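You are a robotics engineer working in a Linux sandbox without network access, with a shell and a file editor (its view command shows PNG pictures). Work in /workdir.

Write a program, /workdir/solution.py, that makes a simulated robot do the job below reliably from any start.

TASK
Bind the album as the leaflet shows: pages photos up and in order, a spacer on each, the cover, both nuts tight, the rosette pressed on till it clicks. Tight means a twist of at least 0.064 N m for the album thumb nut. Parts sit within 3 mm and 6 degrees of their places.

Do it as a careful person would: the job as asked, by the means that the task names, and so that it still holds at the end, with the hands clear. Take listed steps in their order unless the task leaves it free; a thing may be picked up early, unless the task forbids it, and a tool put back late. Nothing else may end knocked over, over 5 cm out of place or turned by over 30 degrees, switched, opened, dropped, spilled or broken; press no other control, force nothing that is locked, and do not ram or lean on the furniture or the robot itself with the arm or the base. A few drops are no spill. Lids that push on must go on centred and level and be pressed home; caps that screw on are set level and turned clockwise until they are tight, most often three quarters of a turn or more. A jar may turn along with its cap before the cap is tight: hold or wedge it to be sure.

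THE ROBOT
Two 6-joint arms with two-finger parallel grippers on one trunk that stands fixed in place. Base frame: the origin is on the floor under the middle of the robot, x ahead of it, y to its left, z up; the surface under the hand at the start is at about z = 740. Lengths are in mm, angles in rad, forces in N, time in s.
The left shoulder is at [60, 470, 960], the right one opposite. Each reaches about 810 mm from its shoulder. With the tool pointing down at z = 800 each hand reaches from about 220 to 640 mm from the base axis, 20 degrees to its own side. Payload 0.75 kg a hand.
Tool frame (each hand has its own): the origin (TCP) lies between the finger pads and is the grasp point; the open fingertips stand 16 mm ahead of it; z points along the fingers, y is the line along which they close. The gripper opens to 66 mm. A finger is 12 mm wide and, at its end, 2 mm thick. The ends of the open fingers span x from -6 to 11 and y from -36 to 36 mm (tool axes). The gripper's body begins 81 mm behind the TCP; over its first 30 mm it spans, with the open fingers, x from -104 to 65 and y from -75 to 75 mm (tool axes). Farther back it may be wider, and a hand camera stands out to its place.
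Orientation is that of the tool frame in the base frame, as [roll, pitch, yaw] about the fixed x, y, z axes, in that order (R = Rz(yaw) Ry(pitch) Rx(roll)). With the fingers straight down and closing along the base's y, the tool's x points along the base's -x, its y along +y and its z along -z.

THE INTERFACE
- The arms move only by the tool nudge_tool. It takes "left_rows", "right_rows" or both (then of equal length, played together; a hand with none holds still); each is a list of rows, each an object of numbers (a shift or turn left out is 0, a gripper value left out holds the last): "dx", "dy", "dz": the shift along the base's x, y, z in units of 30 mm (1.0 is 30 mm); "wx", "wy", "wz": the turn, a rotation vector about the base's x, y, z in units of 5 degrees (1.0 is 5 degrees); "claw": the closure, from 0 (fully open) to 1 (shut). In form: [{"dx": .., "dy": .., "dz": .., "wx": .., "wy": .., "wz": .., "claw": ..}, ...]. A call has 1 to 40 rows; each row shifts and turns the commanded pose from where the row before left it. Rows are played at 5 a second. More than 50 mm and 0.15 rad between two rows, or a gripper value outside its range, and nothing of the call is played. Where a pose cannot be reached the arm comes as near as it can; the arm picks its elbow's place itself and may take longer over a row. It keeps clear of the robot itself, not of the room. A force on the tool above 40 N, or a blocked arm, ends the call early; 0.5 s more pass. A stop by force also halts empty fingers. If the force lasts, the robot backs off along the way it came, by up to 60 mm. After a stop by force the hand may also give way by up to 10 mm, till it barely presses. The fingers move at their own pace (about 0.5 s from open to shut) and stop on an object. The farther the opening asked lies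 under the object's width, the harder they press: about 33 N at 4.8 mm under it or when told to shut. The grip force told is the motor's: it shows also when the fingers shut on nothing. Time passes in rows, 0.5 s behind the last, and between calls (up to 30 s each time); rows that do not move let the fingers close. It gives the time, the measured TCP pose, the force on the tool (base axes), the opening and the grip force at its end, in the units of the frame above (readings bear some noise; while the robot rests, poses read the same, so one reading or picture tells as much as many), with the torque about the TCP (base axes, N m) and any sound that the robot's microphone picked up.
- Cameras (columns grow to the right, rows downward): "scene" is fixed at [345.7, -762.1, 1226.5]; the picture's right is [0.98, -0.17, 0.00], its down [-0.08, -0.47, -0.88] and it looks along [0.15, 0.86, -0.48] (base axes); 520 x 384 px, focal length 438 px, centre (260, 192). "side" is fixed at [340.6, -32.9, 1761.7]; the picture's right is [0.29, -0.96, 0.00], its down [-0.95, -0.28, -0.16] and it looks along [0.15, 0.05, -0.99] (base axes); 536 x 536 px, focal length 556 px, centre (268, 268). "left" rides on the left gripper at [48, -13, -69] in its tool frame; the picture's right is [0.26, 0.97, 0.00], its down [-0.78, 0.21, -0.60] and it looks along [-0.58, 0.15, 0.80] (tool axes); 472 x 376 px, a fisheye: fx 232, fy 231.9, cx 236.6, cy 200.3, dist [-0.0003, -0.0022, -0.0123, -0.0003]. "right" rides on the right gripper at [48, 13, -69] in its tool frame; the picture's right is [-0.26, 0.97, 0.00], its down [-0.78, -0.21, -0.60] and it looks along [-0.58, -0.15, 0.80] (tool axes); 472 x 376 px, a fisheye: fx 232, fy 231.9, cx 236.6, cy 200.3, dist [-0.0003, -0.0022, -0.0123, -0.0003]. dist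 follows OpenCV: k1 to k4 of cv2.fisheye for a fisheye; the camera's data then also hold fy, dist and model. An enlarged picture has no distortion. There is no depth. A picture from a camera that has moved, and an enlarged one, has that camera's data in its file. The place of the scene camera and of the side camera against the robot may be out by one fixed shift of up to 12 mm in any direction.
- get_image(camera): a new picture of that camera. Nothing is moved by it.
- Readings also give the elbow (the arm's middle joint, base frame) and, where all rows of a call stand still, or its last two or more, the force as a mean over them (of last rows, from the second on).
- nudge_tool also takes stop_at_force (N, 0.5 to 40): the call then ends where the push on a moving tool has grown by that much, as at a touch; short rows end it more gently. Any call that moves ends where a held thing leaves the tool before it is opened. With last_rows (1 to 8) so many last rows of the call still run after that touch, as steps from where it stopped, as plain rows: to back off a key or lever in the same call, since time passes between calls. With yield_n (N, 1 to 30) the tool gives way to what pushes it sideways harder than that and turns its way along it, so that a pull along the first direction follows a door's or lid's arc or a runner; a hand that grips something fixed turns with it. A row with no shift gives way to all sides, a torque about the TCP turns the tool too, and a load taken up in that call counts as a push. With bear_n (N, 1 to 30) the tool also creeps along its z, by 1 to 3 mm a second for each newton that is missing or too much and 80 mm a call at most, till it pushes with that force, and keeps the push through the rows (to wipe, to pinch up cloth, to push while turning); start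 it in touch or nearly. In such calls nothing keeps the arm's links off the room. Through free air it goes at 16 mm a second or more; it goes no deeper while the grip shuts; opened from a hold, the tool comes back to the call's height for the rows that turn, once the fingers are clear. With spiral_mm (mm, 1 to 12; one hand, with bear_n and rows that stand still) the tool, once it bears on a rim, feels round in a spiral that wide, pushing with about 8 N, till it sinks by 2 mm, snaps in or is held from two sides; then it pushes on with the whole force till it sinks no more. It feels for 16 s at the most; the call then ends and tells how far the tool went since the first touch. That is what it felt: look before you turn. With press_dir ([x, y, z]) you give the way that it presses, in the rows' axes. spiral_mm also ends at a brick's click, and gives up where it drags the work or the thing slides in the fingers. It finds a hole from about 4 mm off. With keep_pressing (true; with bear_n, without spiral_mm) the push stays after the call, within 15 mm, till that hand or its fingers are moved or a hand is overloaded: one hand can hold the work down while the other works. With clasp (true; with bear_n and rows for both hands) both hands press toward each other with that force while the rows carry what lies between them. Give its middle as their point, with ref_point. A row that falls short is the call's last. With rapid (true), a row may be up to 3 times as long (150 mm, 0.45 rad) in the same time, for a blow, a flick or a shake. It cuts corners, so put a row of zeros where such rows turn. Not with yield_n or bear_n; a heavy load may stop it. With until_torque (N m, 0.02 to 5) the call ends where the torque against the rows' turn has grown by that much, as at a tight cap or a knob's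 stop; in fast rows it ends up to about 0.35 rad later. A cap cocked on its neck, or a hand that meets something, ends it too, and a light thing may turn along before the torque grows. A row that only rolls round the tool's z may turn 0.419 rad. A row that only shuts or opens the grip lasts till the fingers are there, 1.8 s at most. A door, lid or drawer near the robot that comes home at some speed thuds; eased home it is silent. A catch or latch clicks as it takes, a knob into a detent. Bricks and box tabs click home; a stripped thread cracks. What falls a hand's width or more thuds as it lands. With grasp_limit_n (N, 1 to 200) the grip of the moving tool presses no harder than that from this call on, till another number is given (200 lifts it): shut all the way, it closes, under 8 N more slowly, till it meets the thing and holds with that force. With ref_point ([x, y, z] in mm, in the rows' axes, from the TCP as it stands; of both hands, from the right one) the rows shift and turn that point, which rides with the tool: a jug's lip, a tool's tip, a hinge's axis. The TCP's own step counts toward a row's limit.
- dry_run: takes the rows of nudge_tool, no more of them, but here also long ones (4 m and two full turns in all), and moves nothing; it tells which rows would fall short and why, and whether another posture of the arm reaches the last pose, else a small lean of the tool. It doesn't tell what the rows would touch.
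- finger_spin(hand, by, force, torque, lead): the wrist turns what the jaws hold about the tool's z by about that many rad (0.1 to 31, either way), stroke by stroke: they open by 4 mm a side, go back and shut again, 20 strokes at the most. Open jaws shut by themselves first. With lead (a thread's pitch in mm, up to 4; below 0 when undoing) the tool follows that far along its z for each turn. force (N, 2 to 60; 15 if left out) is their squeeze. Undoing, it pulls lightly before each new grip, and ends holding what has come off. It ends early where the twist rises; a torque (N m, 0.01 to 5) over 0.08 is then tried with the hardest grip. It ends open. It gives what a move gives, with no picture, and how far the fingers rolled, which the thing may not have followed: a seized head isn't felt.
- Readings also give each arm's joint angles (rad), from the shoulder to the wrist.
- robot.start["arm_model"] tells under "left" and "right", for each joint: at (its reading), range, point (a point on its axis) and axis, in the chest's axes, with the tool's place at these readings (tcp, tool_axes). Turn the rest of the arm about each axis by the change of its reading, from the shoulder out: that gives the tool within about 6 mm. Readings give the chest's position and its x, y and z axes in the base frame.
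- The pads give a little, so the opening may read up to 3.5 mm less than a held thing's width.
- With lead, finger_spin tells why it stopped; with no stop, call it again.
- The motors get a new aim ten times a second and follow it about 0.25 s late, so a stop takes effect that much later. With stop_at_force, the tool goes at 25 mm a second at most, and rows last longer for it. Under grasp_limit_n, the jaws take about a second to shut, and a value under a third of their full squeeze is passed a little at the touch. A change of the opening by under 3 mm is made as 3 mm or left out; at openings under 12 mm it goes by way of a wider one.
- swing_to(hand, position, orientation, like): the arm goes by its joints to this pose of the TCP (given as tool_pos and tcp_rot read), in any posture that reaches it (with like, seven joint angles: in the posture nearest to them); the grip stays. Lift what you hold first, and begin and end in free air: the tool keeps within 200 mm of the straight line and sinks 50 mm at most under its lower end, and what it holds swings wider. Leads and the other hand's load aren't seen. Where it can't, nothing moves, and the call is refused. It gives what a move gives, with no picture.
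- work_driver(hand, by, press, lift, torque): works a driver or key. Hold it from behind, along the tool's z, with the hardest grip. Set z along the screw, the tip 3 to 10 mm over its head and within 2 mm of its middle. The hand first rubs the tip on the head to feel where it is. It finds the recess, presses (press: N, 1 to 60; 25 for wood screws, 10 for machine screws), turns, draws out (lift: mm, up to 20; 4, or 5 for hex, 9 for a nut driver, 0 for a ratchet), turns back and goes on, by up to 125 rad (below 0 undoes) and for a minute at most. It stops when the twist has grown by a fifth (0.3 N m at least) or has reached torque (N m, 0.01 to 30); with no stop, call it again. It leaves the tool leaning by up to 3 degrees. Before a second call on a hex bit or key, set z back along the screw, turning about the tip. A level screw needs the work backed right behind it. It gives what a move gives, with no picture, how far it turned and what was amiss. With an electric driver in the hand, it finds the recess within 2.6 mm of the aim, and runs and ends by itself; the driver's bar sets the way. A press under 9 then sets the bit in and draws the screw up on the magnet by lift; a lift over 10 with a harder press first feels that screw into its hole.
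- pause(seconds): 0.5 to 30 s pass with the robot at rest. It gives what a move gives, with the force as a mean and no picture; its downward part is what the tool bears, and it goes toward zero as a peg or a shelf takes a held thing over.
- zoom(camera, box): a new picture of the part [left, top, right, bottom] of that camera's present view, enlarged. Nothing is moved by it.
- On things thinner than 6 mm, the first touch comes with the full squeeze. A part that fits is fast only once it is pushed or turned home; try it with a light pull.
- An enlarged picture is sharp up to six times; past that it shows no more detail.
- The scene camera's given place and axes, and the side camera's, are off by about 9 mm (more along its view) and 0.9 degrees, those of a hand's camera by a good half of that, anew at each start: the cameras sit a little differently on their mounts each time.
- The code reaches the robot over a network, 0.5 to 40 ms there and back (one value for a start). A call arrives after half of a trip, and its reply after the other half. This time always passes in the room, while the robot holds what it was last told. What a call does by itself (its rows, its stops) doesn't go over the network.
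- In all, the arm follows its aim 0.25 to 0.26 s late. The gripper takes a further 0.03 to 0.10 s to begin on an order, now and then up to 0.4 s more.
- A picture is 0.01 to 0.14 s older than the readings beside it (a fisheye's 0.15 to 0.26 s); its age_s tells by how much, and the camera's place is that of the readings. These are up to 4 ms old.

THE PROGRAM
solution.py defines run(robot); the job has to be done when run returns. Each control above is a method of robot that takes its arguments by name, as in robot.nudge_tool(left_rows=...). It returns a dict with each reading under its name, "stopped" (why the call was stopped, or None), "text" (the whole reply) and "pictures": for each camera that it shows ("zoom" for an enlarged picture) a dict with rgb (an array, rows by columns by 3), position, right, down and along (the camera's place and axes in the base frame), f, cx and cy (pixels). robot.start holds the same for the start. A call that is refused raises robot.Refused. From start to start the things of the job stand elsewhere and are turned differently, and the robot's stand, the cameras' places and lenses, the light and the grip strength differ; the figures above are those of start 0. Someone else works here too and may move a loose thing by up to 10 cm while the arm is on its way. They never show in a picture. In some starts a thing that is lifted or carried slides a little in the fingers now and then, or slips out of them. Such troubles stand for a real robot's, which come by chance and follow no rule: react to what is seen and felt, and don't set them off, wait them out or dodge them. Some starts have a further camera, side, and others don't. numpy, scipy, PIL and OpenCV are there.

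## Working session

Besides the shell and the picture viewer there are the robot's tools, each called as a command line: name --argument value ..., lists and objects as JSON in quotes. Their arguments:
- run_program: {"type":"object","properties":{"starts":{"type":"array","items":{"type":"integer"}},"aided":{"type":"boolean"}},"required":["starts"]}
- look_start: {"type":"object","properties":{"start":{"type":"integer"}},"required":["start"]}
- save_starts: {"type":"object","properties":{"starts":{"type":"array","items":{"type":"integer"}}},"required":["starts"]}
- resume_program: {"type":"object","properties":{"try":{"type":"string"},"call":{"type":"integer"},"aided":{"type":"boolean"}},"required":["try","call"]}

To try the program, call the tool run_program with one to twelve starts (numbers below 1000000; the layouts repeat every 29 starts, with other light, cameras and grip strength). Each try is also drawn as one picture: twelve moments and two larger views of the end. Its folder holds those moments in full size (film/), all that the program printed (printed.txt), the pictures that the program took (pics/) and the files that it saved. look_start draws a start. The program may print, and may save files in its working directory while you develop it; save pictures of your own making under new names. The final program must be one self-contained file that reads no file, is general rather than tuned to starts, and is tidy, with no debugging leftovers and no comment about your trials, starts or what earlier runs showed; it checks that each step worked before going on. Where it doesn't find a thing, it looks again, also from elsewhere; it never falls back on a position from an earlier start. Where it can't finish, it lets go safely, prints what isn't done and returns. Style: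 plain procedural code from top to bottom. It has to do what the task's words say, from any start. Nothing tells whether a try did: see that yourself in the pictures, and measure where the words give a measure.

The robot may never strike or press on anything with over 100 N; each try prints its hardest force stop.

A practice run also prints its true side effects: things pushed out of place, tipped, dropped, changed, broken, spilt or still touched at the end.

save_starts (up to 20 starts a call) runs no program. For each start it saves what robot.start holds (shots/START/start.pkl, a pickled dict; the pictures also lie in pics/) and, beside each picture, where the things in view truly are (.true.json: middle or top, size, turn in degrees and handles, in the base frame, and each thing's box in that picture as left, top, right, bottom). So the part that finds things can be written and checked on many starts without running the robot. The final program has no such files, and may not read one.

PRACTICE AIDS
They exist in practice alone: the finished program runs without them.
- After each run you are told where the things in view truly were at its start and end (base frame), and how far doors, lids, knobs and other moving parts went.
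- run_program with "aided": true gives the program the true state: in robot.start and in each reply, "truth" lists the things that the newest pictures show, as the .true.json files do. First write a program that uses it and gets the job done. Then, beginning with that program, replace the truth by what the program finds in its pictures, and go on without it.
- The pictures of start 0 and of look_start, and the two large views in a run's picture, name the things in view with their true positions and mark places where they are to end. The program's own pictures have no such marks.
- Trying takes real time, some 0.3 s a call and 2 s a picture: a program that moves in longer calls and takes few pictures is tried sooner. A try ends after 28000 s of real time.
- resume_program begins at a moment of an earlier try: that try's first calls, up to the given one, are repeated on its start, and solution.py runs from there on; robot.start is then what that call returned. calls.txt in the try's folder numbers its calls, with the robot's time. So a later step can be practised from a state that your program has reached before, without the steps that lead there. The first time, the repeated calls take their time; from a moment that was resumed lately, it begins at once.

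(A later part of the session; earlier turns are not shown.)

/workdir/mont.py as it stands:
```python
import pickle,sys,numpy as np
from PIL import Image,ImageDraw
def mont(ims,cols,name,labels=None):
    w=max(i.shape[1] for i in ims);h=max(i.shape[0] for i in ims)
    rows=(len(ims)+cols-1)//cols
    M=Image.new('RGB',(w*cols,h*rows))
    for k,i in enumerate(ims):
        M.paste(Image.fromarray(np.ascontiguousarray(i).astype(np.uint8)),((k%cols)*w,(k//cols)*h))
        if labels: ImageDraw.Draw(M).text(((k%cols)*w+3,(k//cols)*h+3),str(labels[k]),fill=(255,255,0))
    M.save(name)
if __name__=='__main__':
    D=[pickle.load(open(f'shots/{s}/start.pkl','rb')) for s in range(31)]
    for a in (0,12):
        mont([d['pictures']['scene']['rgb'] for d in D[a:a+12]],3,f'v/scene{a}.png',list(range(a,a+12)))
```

View /workdir/v/scene0.png

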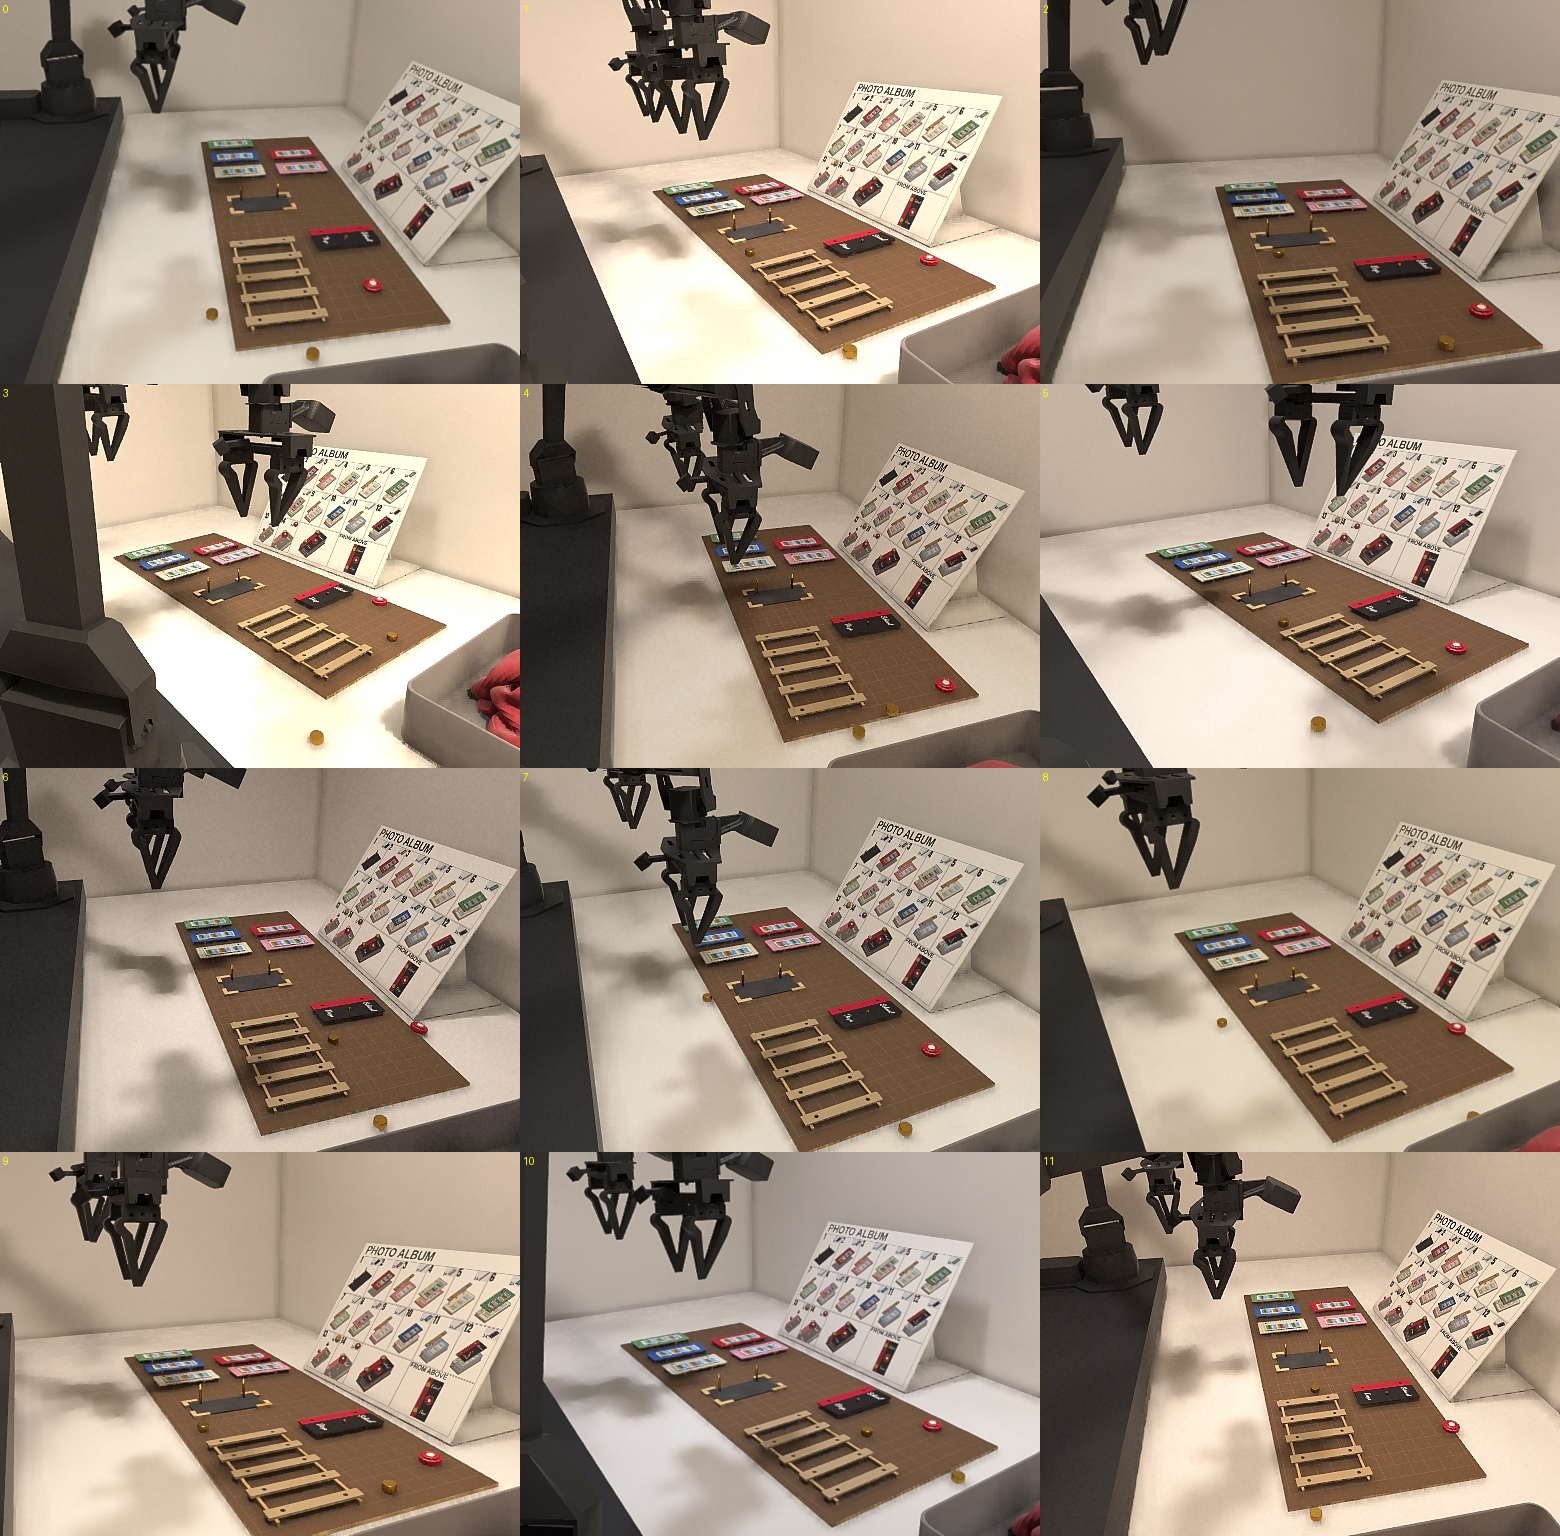

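```bash
cd /workdir; cat > solution.py <<'E'
import numpy as np, pickle
from PIL import Image
def run(robot):
    print([m for m in dir(robot) if not m.startswith('_')])
    print(robot.start.keys())
    def z(c,b,n):
        r=robot.zoom(camera=c,box=b)
        p=r['pictures']['zoom']; print(n,p['rgb'].shape,{k:v for k,v in p.items() if k!='rgb'}, r.get('clock'))
        Image.fromarray(p['rgb']).save(n+'.png')
    z('side',[200,0,470,200],'leaf')
    z('side',[200,0,340,140],'leaf1')
    z('side',[320,10,470,160],'leaf2')
    z('side',[210,205,300,295],'back')
    z('side',[310,170,400,260],'front')
    z('side',[390,200,480,340],'ros')
    z('side',[110,110,230,230],'pages')
    z('scene',[220,170,310,230],'sback')
    z('scene',[300,215,390,300],'sfront')
    z('scene',[200,280,340,370],'sspacer')
    z('scene',[200,130,330,190],'spages')
    z('scene',[340,50,520,260],'sleaf')
    z('left',[140,130,220,220],'lback')
E
```

```text
(no output)
```

run_program --starts '[0]' --aided true

```text
start 0: the program ran to its end; ended at 2 s after 13 calls; force stops 0; side effects: none; picture: runs/003_start0/film.png
truly, at the start (base frame, mm): red album page middle [635.0, 295.0, 755.0], turned -90.0 degrees; spacer strip middle [480.0, -100.0, 754.0], turned -90.0 degrees; cream album page middle [480.0, 205.0, 755.0], turned -90.0 degrees; spacer strip middle [480.0, -148.0, 754.0], turned -90.0 degrees; green album page middle [480.0, 385.0, 755.0], turned -90.0 degrees; spacer strip middle [480.0, -196.0, 754.0], turned -90.0 degrees; pink album page middle [635.0, 205.0, 755.0], turned -90.0 degrees; spacer strip middle [480.0, -244.0, 754.0], turned -90.0 degrees; blue album page middle [480.0, 295.0, 755.0], turned -90.0 degrees; spacer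 strip middle [480.0, -292.0, 754.0], turned -90.0 degrees; album front cover middle [635.0, -105.0, 757.0], turned -90.0 degrees; album thumb nut middle [374.0, -260.0, 746.0], turned 38.0 degrees; album thumb nut middle [501.0, -356.0, 746.0], turned 167.0 degrees; red rosette middle [633.0, -242.0, 752.0], turned 150.0 degrees; album back cover middle [505.0, 50.0, 765.0], turned -90.0 degrees; brown project board middle [560.0, 50.0, 746.0], turned -90.0 degrees
truly, at the end (base frame, mm): red album page middle [635.0, 295.0, 755.0], turned -90.0 degrees; spacer strip middle [480.0, -100.0, 754.0], turned -90.0 degrees; cream album page middle [480.0, 205.0, 755.0], turned -90.0 degrees; spacer strip middle [480.0, -148.0, 754.0], turned -90.0 degrees; green album page middle [480.0, 385.0, 755.0], turned -90.0 degrees; spacer strip middle [480.0, -196.0, 754.0], turned -90.0 degrees; pink album page middle [635.0, 205.0, 755.0], turned -90.0 degrees; spacer strip middle [480.0, -244.0, 754.0], turned -90.0 degrees; blue album page middle [480.0, 295.0, 755.0], turned -90.0 degrees; spacer strip middle [480.0, -292.0, 754.0], turned -90.0 degrees; album front cover middle [635.0, -105.0, 757.0], turned -90.0 degrees; album thumb nut middle [374.0, -260.0, 746.0], turned 38.0 degrees; album thumb nut middle [501.0, -356.0, 746.0], turned 167.0 degrees; red rosette middle [633.0, -242.0, 752.0], turned 150.0 degrees; album back cover middle [505.0, 50.0, 765.0], turned -90.0 degrees; brown project board middle [560.0, 50.0, 746.0], turned -90.0 degrees
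0.    ]), 'down': array([-0.9456, -0.2823, -0.1618]), 'along': array([ 0.155 ,  0.0463, -0.9868]), 'f': 3308.2, 'cx': 345.4, 'cy': 375.2, 'age_s': 0.101} None
front (536, 536, 3) {'position': array([ 340.6,  -32.9, 1761.7]), 'right': array([ 0.286 , -0.9582,  0.    ]), 'down': array([-0.9456, -0.2823, -0.1618]), 'along': array([ 0.155 ,  0.0463, -0.9868]), 'f': 3308.2, 'cx': -250.1, 'cy': 583.6, 'age_s': 0.091} None
ros (536, 536, 3) {'position': array([ 340.6,  -32.9, 1761.7]), 'right': array([ 0.286 , -0.9582,  0.    ]), 'down': array([-0.9456, -0.2823, -0.1618]), 'along': array([ 0.155 ,  0.0463, -0.9868]), 'f': 2126.7, 'cx': -371.4, 'cy': 260.3, 'age_s': 0.091} None
pages (536, 536, 3) {'position': array([ 340.6,  -32.9, 1761.7]), 'right': array([ 0.286 , -0.9582,  0.    ]), 'down': array([-0.9456, -0.2823, -0.1618]), 'along': array([ 0.155 ,  0.0463, -0.9868]), 'f': 2481.2, 'cx': 705.7, 'cy': 705.7, 'age_s': 0.071} None
sback (384, 520, 3) {'position': array([ 345.7, -762.1, 1226.5]), 'right': array([ 0.9846, -0.1749,  0.    ]), 'down': array([-0.0837, -0.4711, -0.8781]), 'along': array([ 0.1536,  0.8646, -0.4785]), 'f': 2532.7, 'cx': 231.1, 'cy': 145.8, 'age_s': 0.117} None
sfront (384, 520, 3) {'position': array([ 345.7, -762.1, 1226.5]), 'right': array([ 0.9846, -0.1749,  0.    ]), 'down': array([-0.0837, -0.4711, -0.8781]), 'along': array([ 0.1536,  0.8646, -0.4785]), 'f': 1980.3, 'cx': -124.0, 'cy': -103.9, 'age_s': 0.124} None
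sspacer (384, 520, 3) {'position': array([ 345.7, -762.1, 1226.5]), 'right': array([ 0.9846, -0.1749,  0.    ]), 'down': array([-0.0837, -0.4711, -0.8781]), 'along': array([ 0.1536,  0.8646, -0.4785]), 'f': 1628.1, 'cx': 222.9, 'cy': -302.0, 'age_s': 0.12} None
spages (384, 520, 3) {'position': array([ 345.7, -762.1, 1226.5]), 'right': array([ 0.9846, -0.1749,  0.    ]), 'down': array([-0.0837, -0.4711, -0.8781]), 'along': array([ 0.1536,  0.8646, -0.4785]), 'f': 1753.4, 'cx': 240.0, 'cy': 320.0, 'age_s': 0.117} None
sleaf (384, 520, 3) {'position': array([ 345.7, -762.1, 1226.5]), 'right': array([ 0.9846, -0.1749,  0.    ]), 'down': array([-0.0837, -0.4711, -0.8781]), 'along': array([ 0.1536,  0.8646, -0.4785]), 'f': 801.5, 'cx': 44.6, 'cy': 259.7, 'age_s': 0.124} None
lback (472, 472, 3) {'position': array([ 283.7,  109.7, 1112.3]), 'right': array([-0.2523,  0.9676,  0.0105]), 'down': array([0.7806, 0.1972, 0.593 ]), 'along': array([ 0.5718,  0.1577, -0.8051]), 'f': 1113.8, 'cx': 530.9, 'cy': 370.8, 'age_s': 0.238} None
```

```bash
cd /workdir; ls -R runs/003_start0; head -c 1500 runs/003_start0/printed.txt; cat runs/003_start0/calls.txt; python3 -c "
from mont import *
R='runs/003_start0/'
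import glob
f=lambda n:np.array(Image.open(glob.glob(R+'**/'+n+'.png',recursive=True)[0]).convert('RGB'))
mont([f(n) for n in ['leaf','leaf1','leaf2','back','front','pages']],3,'v/a.png')
mont([f(n) for n in ['sback','sfront','sspacer','spages','lback','ros']],3,'v/b.png')
"
```

```text
runs/003_start0:
back.png
calls.txt
film
film.png
front.png
lback.png
leaf.png
leaf1.png
leaf2.png
pages.png
pics
printed.txt
ros.png
sback.png
sfront.png
sleaf.png
solution.py
spages.png
sspacer.png

runs/003_start0/film:
00_0s.png
01_0s.png
02_0s.png
03_0s.png
04_0s.png
05_0s.png
06_2s.png
07_2s.png
08_2s.png
09_2s.png
10_2s.png
11_2s.png

runs/003_start0/pics:
000_left.json
000_left.png
000_right.json
000_right.png
000_scene.json
000_scene.png
000_side.json
000_side.png
001_zoom.json
001_zoom.png
002_zoom.json
002_zoom.png
003_zoom.json
003_zoom.png
004_zoom.json
004_zoom.png
005_zoom.json
005_zoom.png
006_zoom.json
006_zoom.png
007_zoom.json
007_zoom.png
008_zoom.json
008_zoom.png
009_zoom.json
009_zoom.png
010_zoom.json
010_zoom.png
011_zoom.json
011_zoom.png
012_zoom.json
012_zoom.png
013_zoom.json
013_zoom.png
['Refused', 'start']
dict_keys(['stopped', 'text', 'clock', 'left_tool_pos', 'left_tcp_rot', 'left_force', 'left_torque', 'left_opening', 'left_grasp_force', 'left_joint angles', 'left_elbow', 'right_tool_pos', 'right_tcp_rot', 'right_force', 'right_torque', 'right_opening', 'right_grasp_force', 'right_joint angles', 'right_elbow', 'chest position', 'chest axes', 'truth', 'pictures', 'arm_model'])
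leaf (536, 536, 3) {'position': array([ 340.6,  -32.9, 1761.7]), 'right': array([ 0.286 , -0.9582,  0.    ]), 'down': array([-0.9456, -0.2823, -0.1618]), 'along': array([ 0.155 ,  0.0463, -0.9868]), 'f': 1102.7, 'cx': 135.0, 'cy': 532.0, 'age_s': 0.088} None
leaf1 (536, 536, 3) {'position': array([ 340.6,  -32.9, 1761.7]), 'right': array([ 0.286 , -0.9582,  0.    ]), 'down': array([-0.9456, -0.2823, -0.1618]), 'along': array([ 0.155 ,  0.0463, -0.9868]), 'f': 2126.7, 'cx': 260.3, 'cy': 1026.1, 'age_s': 0.115} None
leaf2 (536, 536, 3) {'position': array([ 340.6,  -32.9, 1761.7]), 'right': array([ 0.286 , -0.9582,  0.    ]), 'down': array([-0.9456, -0.2823, -0.1618]), 'along': array([ 0.155 ,  0.0463, -0.9868]), 'f': 1984.9, 'cx': -185.8, 'cy': 921.9, 'age_s': 0.075} None
back (536, 536, 3) {'position': array([ 340.6,  -32.9, 1761.7]), 'right': array([ 0.286 , -0.9582,  0.    ]), 'down': array([-0.9456, -0.2823, -0.1618]), 'along': array([ 0.155 ,  0.0463, -0.9868]), 'f': 3308.2, 'cx': 345.4, 'cy': 375.2, 'age_s': 0.101} None
front (536, 536, 3) {'position': array([ 340.6,  -32.9, 1761 0.0 s zoom
2 0.2 s zoom
3 0.4 s zoom
4 0.5 s zoom
5 0.7 s zoom
6 0.9 s zoom
7 1.1 s zoom
8 1.2 s zoom
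9 1.4 s zoom
10 1.5 s zoom
11 1.6 s zoom
12 1.8 s zoom
13 1.9 s zoom
```

View /workdir/v/a.png

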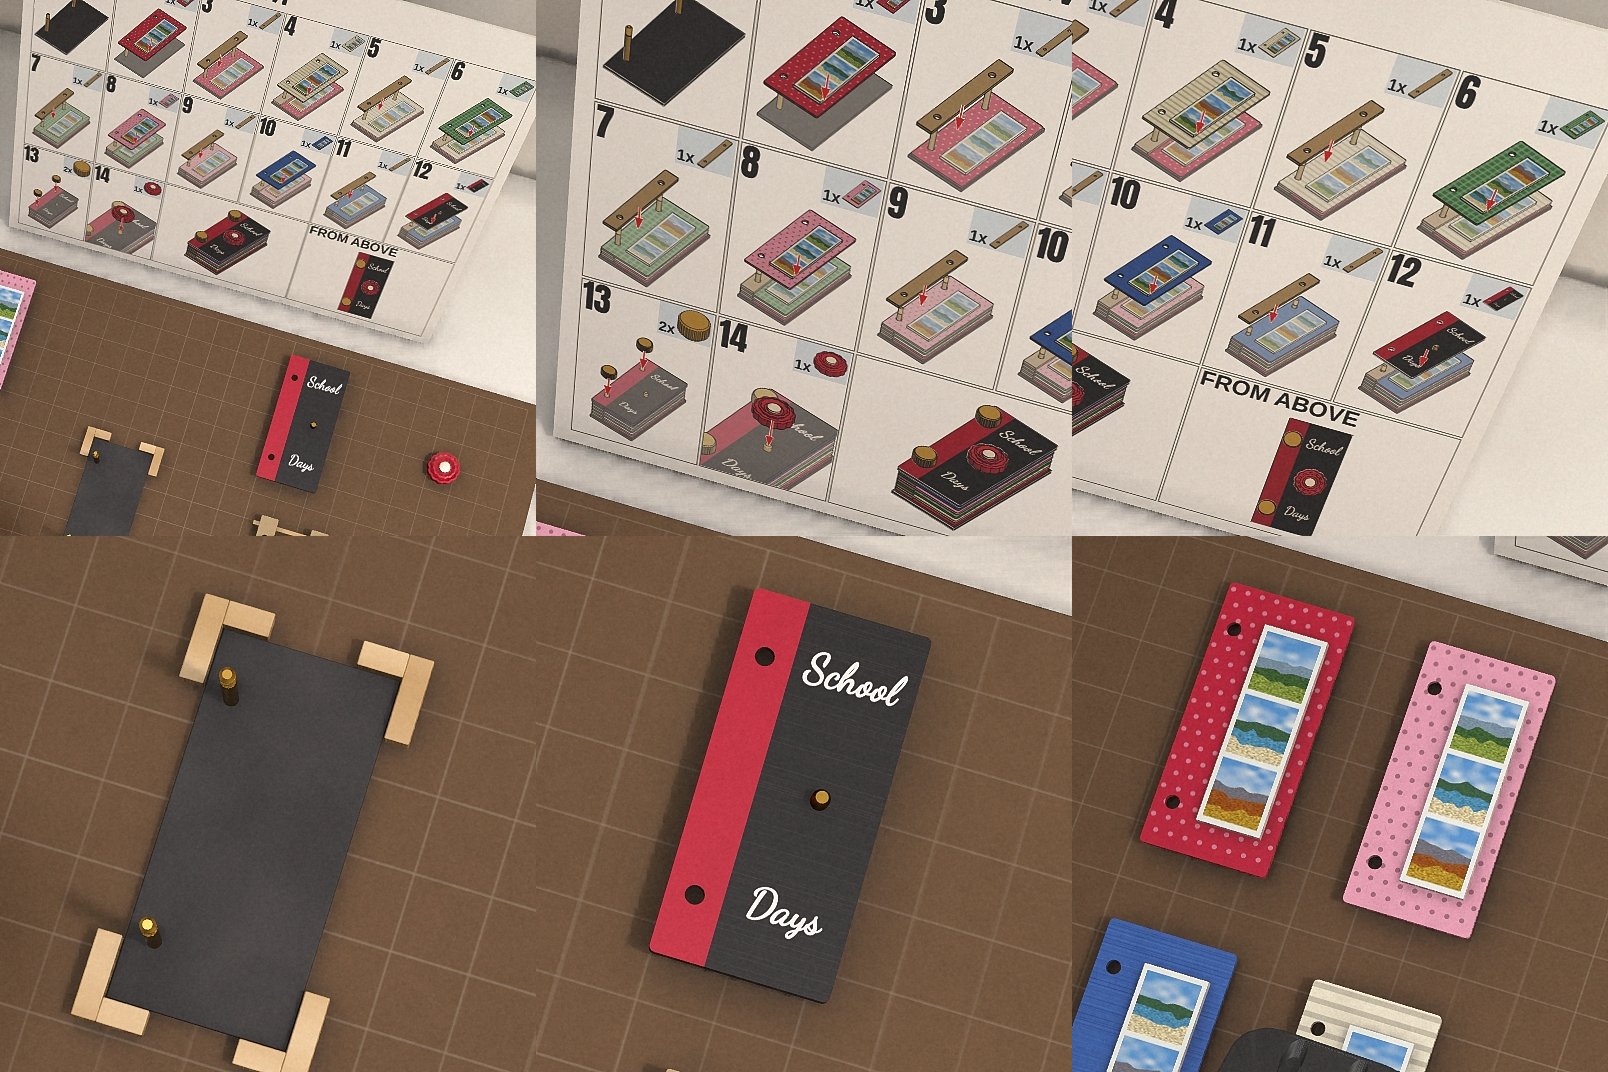

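View /workdir/v/b.png

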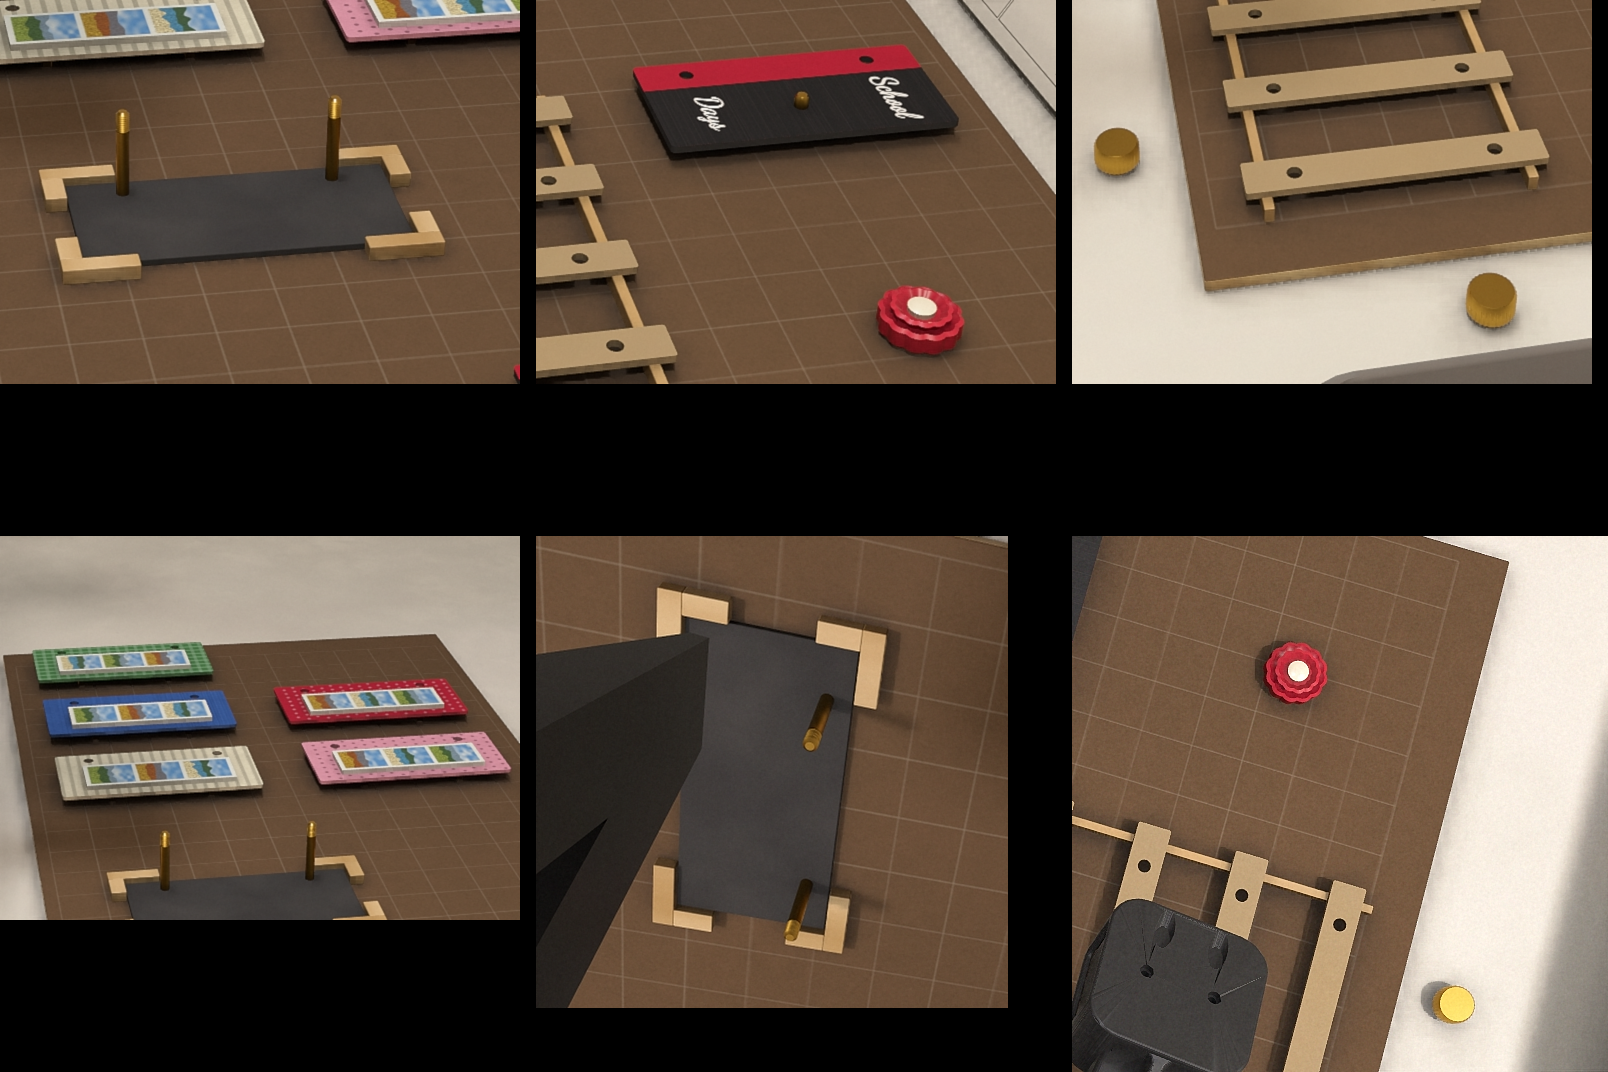

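```bash
cd /workdir
cat > solution.py <<'E'
import numpy as np, pickle, time
from PIL import Image
from scipy.spatial.transform import Rotation as Rot
def run(robot):
    log=[]
    def show(tag,r,h='left'):
        print(tag,r.get('clock'),r.get('stopped'),r[h+'_tool_pos'],r[h+'_tcp_rot'],r[h+'_joint angles'],r[h+'_force'],r[h+'_torque'],list(r.get('pictures',{})))
        log.append((tag,{k:v for k,v in r.items() if k!='pictures'}))
    def z(c,b,n):
        r=robot.zoom(camera=c,box=b)
        Image.fromarray(r['pictures']['zoom']['rgb']).save(n+'.png')
    z('scene',[100,0,230,120],'grip')
    r=robot.nudge_tool(left_rows=[{}]); show('still',r); print(r['text'])
    r=robot.nudge_tool(left_rows=[{}]); show('still',r)
    Rd=Rot.from_euler('xyz',[np.pi,0,np.pi])
    R=Rot.from_euler('y',-30,degrees=True)*Rot.from_euler('z',180,degrees=True)*Rd
    r=robot.swing_to(hand='left',position=[505,50,860],orientation=list(R.as_euler('xyz'))); show('swing',r); print(r['text'])
    r=robot.get_image(camera='left'); Image.fromarray(r['pictures']['left']['rgb']).save('l1.png'); print(r.keys())
    z('scene',[150,60,320,220],'grip2')
    r=robot.nudge_tool(left_rows=[{}]); show('still',r)
    r=robot.pause(seconds=3); show('pause',r)
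    for ax in ['dx','dy','dz']:
        for s in [1]*5+[-1]*5:
            r=robot.nudge_tool(left_rows=[{ax:s*2/30}]); show(ax+str(s),r)
    print(robot.dry_run(left_rows=[{'dx':1}]*5))
    pickle.dump(log,open('log.pkl','wb'))
E
```

```text
(no output)
```

run_program --starts '[0]'

```text
start 0: the program ran to its end; ended at 31 s after 39 calls; force stops 0; side effects: none; picture: runs/004_start0/film.png
truly, at the start (base frame, mm): red album page middle [635.0, 295.0, 755.0], turned -90.0 degrees; spacer strip middle [480.0, -100.0, 754.0], turned -90.0 degrees; cream album page middle [480.0, 205.0, 755.0], turned -90.0 degrees; spacer strip middle [480.0, -148.0, 754.0], turned -90.0 degrees; green album page middle [480.0, 385.0, 755.0], turned -90.0 degrees; spacer strip middle [480.0, -196.0, 754.0], turned -90.0 degrees; pink album page middle [635.0, 205.0, 755.0], turned -90.0 degrees; spacer strip middle [480.0, -244.0, 754.0], turned -90.0 degrees; blue album page middle [480.0, 295.0, 755.0], turned -90.0 degrees; spacer strip middle [480.0, -292.0, 754.0], turned -90.0 degrees; album front cover middle [635.0, -105.0, 757.0], turned -90.0 degrees; album thumb nut middle [374.0, -260.0, 746.0], turned 38.0 degrees; album thumb nut middle [501.0, -356.0, 746.0], turned 167.0 degrees; red rosette middle [633.0, -242.0, 752.0], turned 150.0 degrees; album back cover middle [505.0, 50.0, 765.0], turned -90.0 degrees; brown project board middle [560.0, 50.0, 746.0], turned -90.0 degrees
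truly, at the end (base frame, mm): red album page middle [635.0, 295.0, 755.0], turned -90.0 degrees; spacer strip middle [480.0, -100.0, 754.0], turned -90.0 degrees; cream album page middle [480.0, 205.0, 755.0], turned -90.0 degrees; spacer strip middle [480.0, -148.0, 754.0], turned -90.0 degrees; green album page middle [480.0, 385.0, 755.0], turned -90.0 degrees; spacer strip middle [480.0, -196.0, 754.0], turned -90.0 degrees; pink album page middle [635.0, 205.0, 755.0], turned -90.0 degrees; spacer strip middle [480.0, -244.0, 754.0], turned -90.0 degrees; blue album page middle [480.0, 295.0, 755.0], turned -90.0 degrees; spacer strip middle [480.0, -292.0, 754.0], turned -90.0 degrees; album front cover middle [635.0, -105.0, 757.0], turned -90.0 degrees; album thumb nut middle [374.0, -260.0, 746.0], turned 38.0 degrees; album thumb nut middle [501.0, -356.0, 746.0], turned 167.0 degrees; red rosette middle [633.0, -242.0, 752.0], turned 150.0 degrees; album back cover middle [505.0, 50.0, 765.0], turned -90.0 degrees; brown project board middle [560.0, 50.0, 746.0], turned -90.0 degrees
4] []
dy-1 21.4 None [500.8, 61.9, 838.1] [-3.108, -0.496, -0.014] [0.874, 0.815, 0.0, 1.126, -0.492, 0.948, -2.033] [-2.7, 3.5, -2.7] [-0.23, -0.09, -0.11] []
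dy-1 22.1 None [502.8, 59.9, 842.7] [-3.114, -0.503, -0.008] [0.874, 0.815, 0.0, 1.112, -0.492, 0.955, -2.033] [-4.6, 5.1, -1.1] [-0.18, -0.11, -0.11] []
dy-1 22.9 None [502.7, 57.7, 844.9] [-3.117, -0.506, -0.009] [0.878, 0.815, 0.0, 1.105, -0.492, 0.956, -2.033] [-4.7, 5.5, 0.0] [-0.15, -0.15, -0.14] []
dy-1 23.6 None [503.5, 55.1, 849.1] [-3.124, -0.512, -0.004] [0.88, 0.815, 0.0, 1.091, -0.49, 0.963, -2.033] [-6.7, 8.5, 1.1] [-0.14, -0.14, -0.09] []
dz1 24.3 None [503.2, 55.2, 849.3] [-3.121, -0.508, -0.007] [0.88, 0.815, 0.0, 1.091, -0.489, 0.967, -2.037] [-5.4, 7.6, 0.3] [-0.15, -0.17, -0.1] []
dz1 25.0 None [503.3, 55.3, 850.8] [-3.119, -0.508, -0.005] [0.88, 0.815, 0.0, 1.084, -0.487, 0.974, -2.04] [-4.7, 6.4, -1.6] [-0.13, -0.17, -0.08] []
dz1 25.8 None [503.1, 55.3, 851.0] [-3.117, -0.506, -0.009] [0.88, 0.815, 0.0, 1.084, -0.485, 0.976, -2.044] [-3.0, 3.2, -1.3] [-0.15, -0.15, -0.11] []
dz1 26.5 None [502.8, 55.8, 851.1] [-3.115, -0.504, -0.008] [0.88, 0.815, 0.0, 1.082, -0.485, 0.981, -2.044] [-4.4, 5.1, -1.5] [-0.13, -0.12, -0.11] []
dz1 27.2 None [502.8, 55.8, 852.1] [-3.114, -0.503, -0.01] [0.88, 0.815, 0.0, 1.079, -0.483, 0.984, -2.049] [-4.4, 4.3, -1.7] [-0.12, -0.17, -0.12] []
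dz-1 27.9 None [502.8, 55.7, 852.3] [-3.114, -0.503, -0.01] [0.88, 0.815, 0.0, 1.079, -0.482, 0.986, -2.049] [0.0, 0.2, -0.4] [0.07, 0.02, 0.02] []
dz-1 28.6 None [502.9, 55.6, 852.3] [-3.114, -0.503, -0.01] [0.88, 0.815, 0.0, 1.077, -0.482, 0.986, -2.049] [-3.6, 3.8, 0.2] [0.15, 0.09, 0.11] []
dz-1 29.4 None [503.1, 54.6, 852.2] [-3.121, -0.505, -0.005] [0.88, 0.815, 0.0, 1.077, -0.482, 0.981, -2.044] [0.6, -1.5, 1.0] [0.11, 0.17, 0.11] []
dz-1 30.1 None [503.6, 53.9, 852.5] [-3.124, -0.507, -0.003] [0.88, 0.815, 0.0, 1.077, -0.483, 0.977, -2.042] [0.6, -1.3, 2.2] [0.15, 0.16, 0.14] []
dz-1 30.8 None [503.8, 53.4, 852.6] [-3.128, -0.51, 0.0] [0.881, 0.817, 0.0, 1.079, -0.485, 0.974, -2.039] [1.1, -0.8, 2.3] [0.11, 0.13, 0.12] []
{'stopped': None, 'text': 'left hand would fall short: row 4, 5 (row 4: joint 2 at its end (1 is at the shoulder); short by 32.0 mm and 0.0 rad; no clear posture reaches the last pose from here)', 'left hand would fall short': 'row 4, 5 (row 4: joint 2 at its end (1 is at the shoulder); short by 32.0 mm and 0.0 rad; no clear posture reaches the last pose from here)', 'pictures': {}}
```

```bash
cd /workdir; R=$(ls -d runs/* | tail -1); echo $R; cat $R/printed.txt; ls $R/pics | wc -l
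```

```text
runs/004_start0
still 0.9 None [331.2, 122.9, 1041.8] [3.133, -0.007, 3.138] [0.908, 0.29, 0.0, 1.243, 0.0, 1.62, 0.904] [2.8, -4.7, 3.3] [0.19, 0.11, 0.0] []
clock: 0.9
left_tool_pos: [331.2, 122.9, 1041.8]
left_tcp_rot: [3.133, -0.007, 3.138]
left_force: [2.8, -4.7, 3.3]
left_mean force: [3.47, -4.33, 2.83]
left_torque: [0.19, 0.11, 0.0]
left_opening: 66.1
left_grasp_force: 0.1
left_joint angles: [0.908, 0.29, 0.0, 1.243, 0.0, 1.62, 0.904]
left_elbow: [148.0, 357.1, 1230.0]
right_tool_pos: [325.1, -137.3, 1041.0]
right_tcp_rot: [-3.128, -0.01, -3.138]
right_force: [0.8, -0.9, 0.0]
right_mean force: [0.07, -0.15, 0.27]
right_torque: [-0.04, 0.05, -0.02]
right_opening: 66.1
right_grasp_force: 0.0
right_joint angles: [0.899, 0.239, 0.0, 1.321, 0.0, 1.599, 0.894]
right_elbow: [140.0, -369.1, 1237.1]
left joints allow a turn about the tool's z of: [3.84, -2.094]
chest position: [-0.0, 0.0, 959.8]
chest axes: [[1.0, 0.0, 0.0], [0.0, 1.0, 0.0], [0.0, 0.0, 1.0]]
still 1.6 None [331.2, 123.0, 1041.8] [3.133, -0.007, 3.138] [0.908, 0.29, 0.0, 1.243, 0.0, 1.62, 0.904] [2.2, -3.6, 2.3] [0.2, 0.09, 0.05] []
swing 4.5 None [499.5, 53.3, 850.1] [-3.124, -0.506, -0.002] [0.887, 0.812, 0.0, 1.093, -0.487, 0.97, -2.028] [-6.5, 6.4, 0.7] [0.12, 0.17, 0.13] []
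clock: 4.5
left_tool_pos: [499.5, 53.3, 850.1]
left_tcp_rot: [-3.124, -0.506, -0.002]
left_force: [-6.5, 6.4, 0.7]
left_torque: [0.12, 0.17, 0.13]
left_opening: 66.1
left_grasp_force: 0.1
left_joint angles: [0.887, 0.812, 0.0, 1.093, -0.487, 0.97, -2.028]
left_elbow: [224.1, 269.9, 1123.1]
right_tool_pos: [325.1, -137.3, 1040.9]
right_tcp_rot: [-3.128, -0.01, -3.138]
right_force: [-0.2, 0.5, -0.4]
right_torque: [-0.01, 0.01, 0.0]
right_opening: 66.1
right_grasp_force: 0.1
right_joint angles: [0.899, 0.239, 0.0, 1.321, 0.0, 1.599, 0.894]
right_elbow: [140.0, -369.1, 1237.1]
chest position: [-0.0, 0.0, 959.8]
chest axes: [[1.0, 0.0, 0.0], [0.0, 1.0, 0.0], [0.0, 0.0, 1.0]]
dict_keys(['stopped', 'text', 'taken', 'pictures'])
still 5.5 None [499.7, 53.2, 850.2] [-3.126, -0.506, -0.002] [0.887, 0.812, 0.0, 1.093, -0.489, 0.97, -2.028] [-6.1, 7.2, 0.8] [0.15, 0.15, 0.14] []
pause 9.0 None [500.1, 52.7, 850.2] [-3.126, -0.508, -0.002] [0.887, 0.813, 0.0, 1.091, -0.489, 0.969, -2.028] [-5.6, 6.2, 1.1] [0.09, 0.09, 0.11] []
dx1 9.7 None [501.8, 52.0, 850.4] [-3.126, -0.51, -0.005] [0.885, 0.817, 0.0, 1.084, -0.489, 0.969, -2.033] [-6.8, 7.9, 1.8] [0.05, 0.02, 0.04] []
dx1 10.4 None [504.2, 51.7, 850.1] [-3.126, -0.513, -0.007] [0.881, 0.824, 0.0, 1.073, -0.489, 0.969, -2.039] [-6.4, 8.6, 0.4] [-0.04, -0.04, -0.02] []
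dx1 11.2 None [507.2, 52.0, 850.9] [-3.128, -0.515, -0.007] [0.878, 0.827, 0.0, 1.063, -0.485, 0.97, -2.046] [-7.4, 8.7, 1.0] [-0.12, -0.15, -0.14] []
dx1 11.9 None [508.6, 51.8, 850.5] [-3.128, -0.515, -0.007] [0.876, 0.833, 0.0, 1.054, -0.485, 0.972, -2.049] [-8.3, 9.1, 1.0] [-0.17, -0.16, -0.1] []
dx1 12.6 None [509.9, 51.8, 850.9] [-3.128, -0.513, -0.005] [0.874, 0.836, 0.0, 1.045, -0.482, 0.977, -2.054] [-7.3, 10.1, 0.2] [-0.18, -0.15, -0.11] []
dx-1 13.3 None [510.0, 51.8, 850.9] [-3.128, -0.513, -0.005] [0.874, 0.838, 0.0, 1.045, -0.482, 0.977, -2.054] [-0.9, -0.9, 1.6] [0.02, -0.02, 0.02] []
dx-1 14.1 None [509.1, 53.2, 848.7] [-3.126, -0.51, -0.004] [0.874, 0.838, 0.0, 1.052, -0.482, 0.977, -2.049] [2.8, -3.8, 1.4] [0.13, 0.15, 0.08] []
dx-1 14.8 None [508.2, 54.4, 846.5] [-3.122, -0.506, -0.002] [0.874, 0.838, 0.0, 1.058, -0.483, 0.976, -2.046] [4.4, -5.6, 1.1] [0.11, 0.17, 0.14] []
dx-1 15.5 None [505.2, 54.4, 843.1] [-3.119, -0.503, -0.004] [0.878, 0.838, 0.0, 1.068, -0.485, 0.972, -2.039] [5.0, -5.8, 0.1] [0.11, 0.16, 0.17] []
dx-1 16.3 None [502.8, 53.8, 841.3] [-3.116, -0.501, -0.005] [0.881, 0.836, 0.0, 1.075, -0.487, 0.972, -2.033] [6.2, -7.0, -0.1] [0.07, 0.13, 0.05] []
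dy1 17.1 None [501.6, 55.0, 838.9] [-3.11, -0.497, -0.009] [0.881, 0.836, 0.0, 1.084, -0.487, 0.969, -2.033] [7.1, -9.7, -1.6] [0.13, 0.14, 0.11] []
dy1 17.8 None [499.7, 56.7, 834.8] [-3.105, -0.492, -0.015] [0.881, 0.836, 0.0, 1.096, -0.487, 0.962, -2.033] [8.9, -10.5, -2.7] [0.15, 0.16, 0.14] []
dy1 18.5 None [499.8, 58.4, 835.4] [-3.105, -0.492, -0.015] [0.88, 0.829, 0.0, 1.108, -0.489, 0.956, -2.033] [8.1, -11.3, -2.1] [0.12, 0.14, 0.07] []
dy1 19.2 None [498.5, 60.3, 835.0] [-3.103, -0.492, -0.019] [0.88, 0.822, 0.0, 1.122, -0.49, 0.949, -2.033] [7.7, -10.1, -3.2] [0.12, 0.15, 0.12] []
dy1 19.9 None [499.0, 62.1, 835.2] [-3.103, -0.492, -0.019] [0.876, 0.817, 0.0, 1.133, -0.492, 0.946, -2.033] [8.6, -11.7, -3.1] [0.12, 0.18, 0.12] []
dy-1 20.7 None [499.6, 63.2, 835.9] [-3.103, -0.492, -0.017] [0.874, 0.817, 0.0, 1.133, -0.492, 0.946, -2.033] [4.1, -4.7, -3.0] [0.03, 0.07, 0.04] []
dy-1 21.4 None [500.8, 61.9, 838.1] [-3.108, -0.496, -0.014] [0.874, 0.815, 0.0, 1.126, -0.492, 0.948, -2.033] [-2.7, 3.5, -2.7] [-0.23, -0.09, -0.11] []
dy-1 22.1 None [502.8, 59.9, 842.7] [-3.114, -0.503, -0.008] [0.874, 0.815, 0.0, 1.112, -0.492, 0.955, -2.033] [-4.6, 5.1, -1.1] [-0.18, -0.11, -0.11] []
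dy-1 22.9 None [502.7, 57.7, 844.9] [-3.117, -0.506, -0.009] [0.878, 0.815, 0.0, 1.105, -0.492, 0.956, -2.033] [-4.7, 5.5, 0.0] [-0.15, -0.15, -0.14] []
dy-1 23.6 None [503.5, 55.1, 849.1] [-3.124, -0.512, -0.004] [0.88, 0.815, 0.0, 1.091, -0.49, 0.963, -2.033] [-6.7, 8.5, 1.1] [-0.14, -0.14, -0.09] []
dz1 24.3 None [503.2, 55.2, 849.3] [-3.121, -0.508, -0.007] [0.88, 0.815, 0.0, 1.091, -0.489, 0.967, -2.037] [-5.4, 7.6, 0.3] [-0.15, -0.17, -0.1] []
dz1 25.0 None [503.3, 55.3, 850.8] [-3.119, -0.508, -0.005] [0.88, 0.815, 0.0, 1.084, -0.487, 0.974, -2.04] [-4.7, 6.4, -1.6] [-0.13, -0.17, -0.08] []
dz1 25.8 None [503.1, 55.3, 851.0] [-3.117, -0.506, -0.009] [0.88, 0.815, 0.0, 1.084, -0.485, 0.976, -2.044] [-3.0, 3.2, -1.3] [-0.15, -0.15, -0.11] []
dz1 26.5 None [502.8, 55.8, 851.1] [-3.115, -0.504, -0.008] [0.88, 0.815, 0.0, 1.082, -0.485, 0.981, -2.044] [-4.4, 5.1, -1.5] [-0.13, -0.12, -0.11] []
dz1 27.2 None [502.8, 55.8, 852.1] [-3.114, -0.503, -0.01] [0.88, 0.815, 0.0, 1.079, -0.483, 0.984, -2.049] [-4.4, 4.3, -1.7] [-0.12, -0.17, -0.12] []
dz-1 27.9 None [502.8, 55.7, 852.3] [-3.114, -0.503, -0.01] [0.88, 0.815, 0.0, 1.079, -0.482, 0.986, -2.049] [0.0, 0.2, -0.4] [0.07, 0.02, 0.02] []
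dz-1 28.6 None [502.9, 55.6, 852.3] [-3.114, -0.503, -0.01] [0.88, 0.815, 0.0, 1.077, -0.482, 0.986, -2.049] [-3.6, 3.8, 0.2] [0.15, 0.09, 0.11] []
dz-1 29.4 None [503.1, 54.6, 852.2] [-3.121, -0.505, -0.005] [0.88, 0.815, 0.0, 1.077, -0.482, 0.981, -2.044] [0.6, -1.5, 1.0] [0.11, 0.17, 0.11] []
dz-1 30.1 None [503.6, 53.9, 852.5] [-3.124, -0.507, -0.003] [0.88, 0.815, 0.0, 1.077, -0.483, 0.977, -2.042] [0.6, -1.3, 2.2] [0.15, 0.16, 0.14] []
dz-1 30.8 None [503.8, 53.4, 852.6] [-3.128, -0.51, 0.0] [0.881, 0.817, 0.0, 1.079, -0.485, 0.974, -2.039] [1.1, -0.8, 2.3] [0.11, 0.13, 0.12] []
{'stopped': None, 'text': 'left hand would fall short: row 4, 5 (row 4: joint 2 at its end (1 is at the shoulder); short by 32.0 mm and 0.0 rad; no clear posture reaches the last pose from here)', 'left hand would fall short': 'row 4, 5 (row 4: joint 2 at its end (1 is at the shoulder); short by 32.0 mm and 0.0 rad; no clear posture reaches the last pose from here)', 'pictures': {}}
14
```

```bash
cd /workdir; cat > m.py <<'E'
#!/usr/bin/env python3
# usage: m.py cols out file...
import sys
from mont import *
import os
fs=sys.argv[3:]
mont([np.array(Image.open(f).convert('RGB')) for f in fs],int(sys.argv[1]),sys.argv[2],[os.path.basename(f)[:-4] for f in fs])
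E
R=runs/004_start0; python3 m.py 3 v/a.png $R/grip.png $R/grip2.png $R/l1.png; ls $R/pics
```

```text
000_left.json
000_left.png
000_right.json
000_right.png
000_scene.json
000_scene.png
000_side.json
000_side.png
001_zoom.json
001_zoom.png
005_left.json
005_left.png
006_zoom.json
006_zoom.png
```

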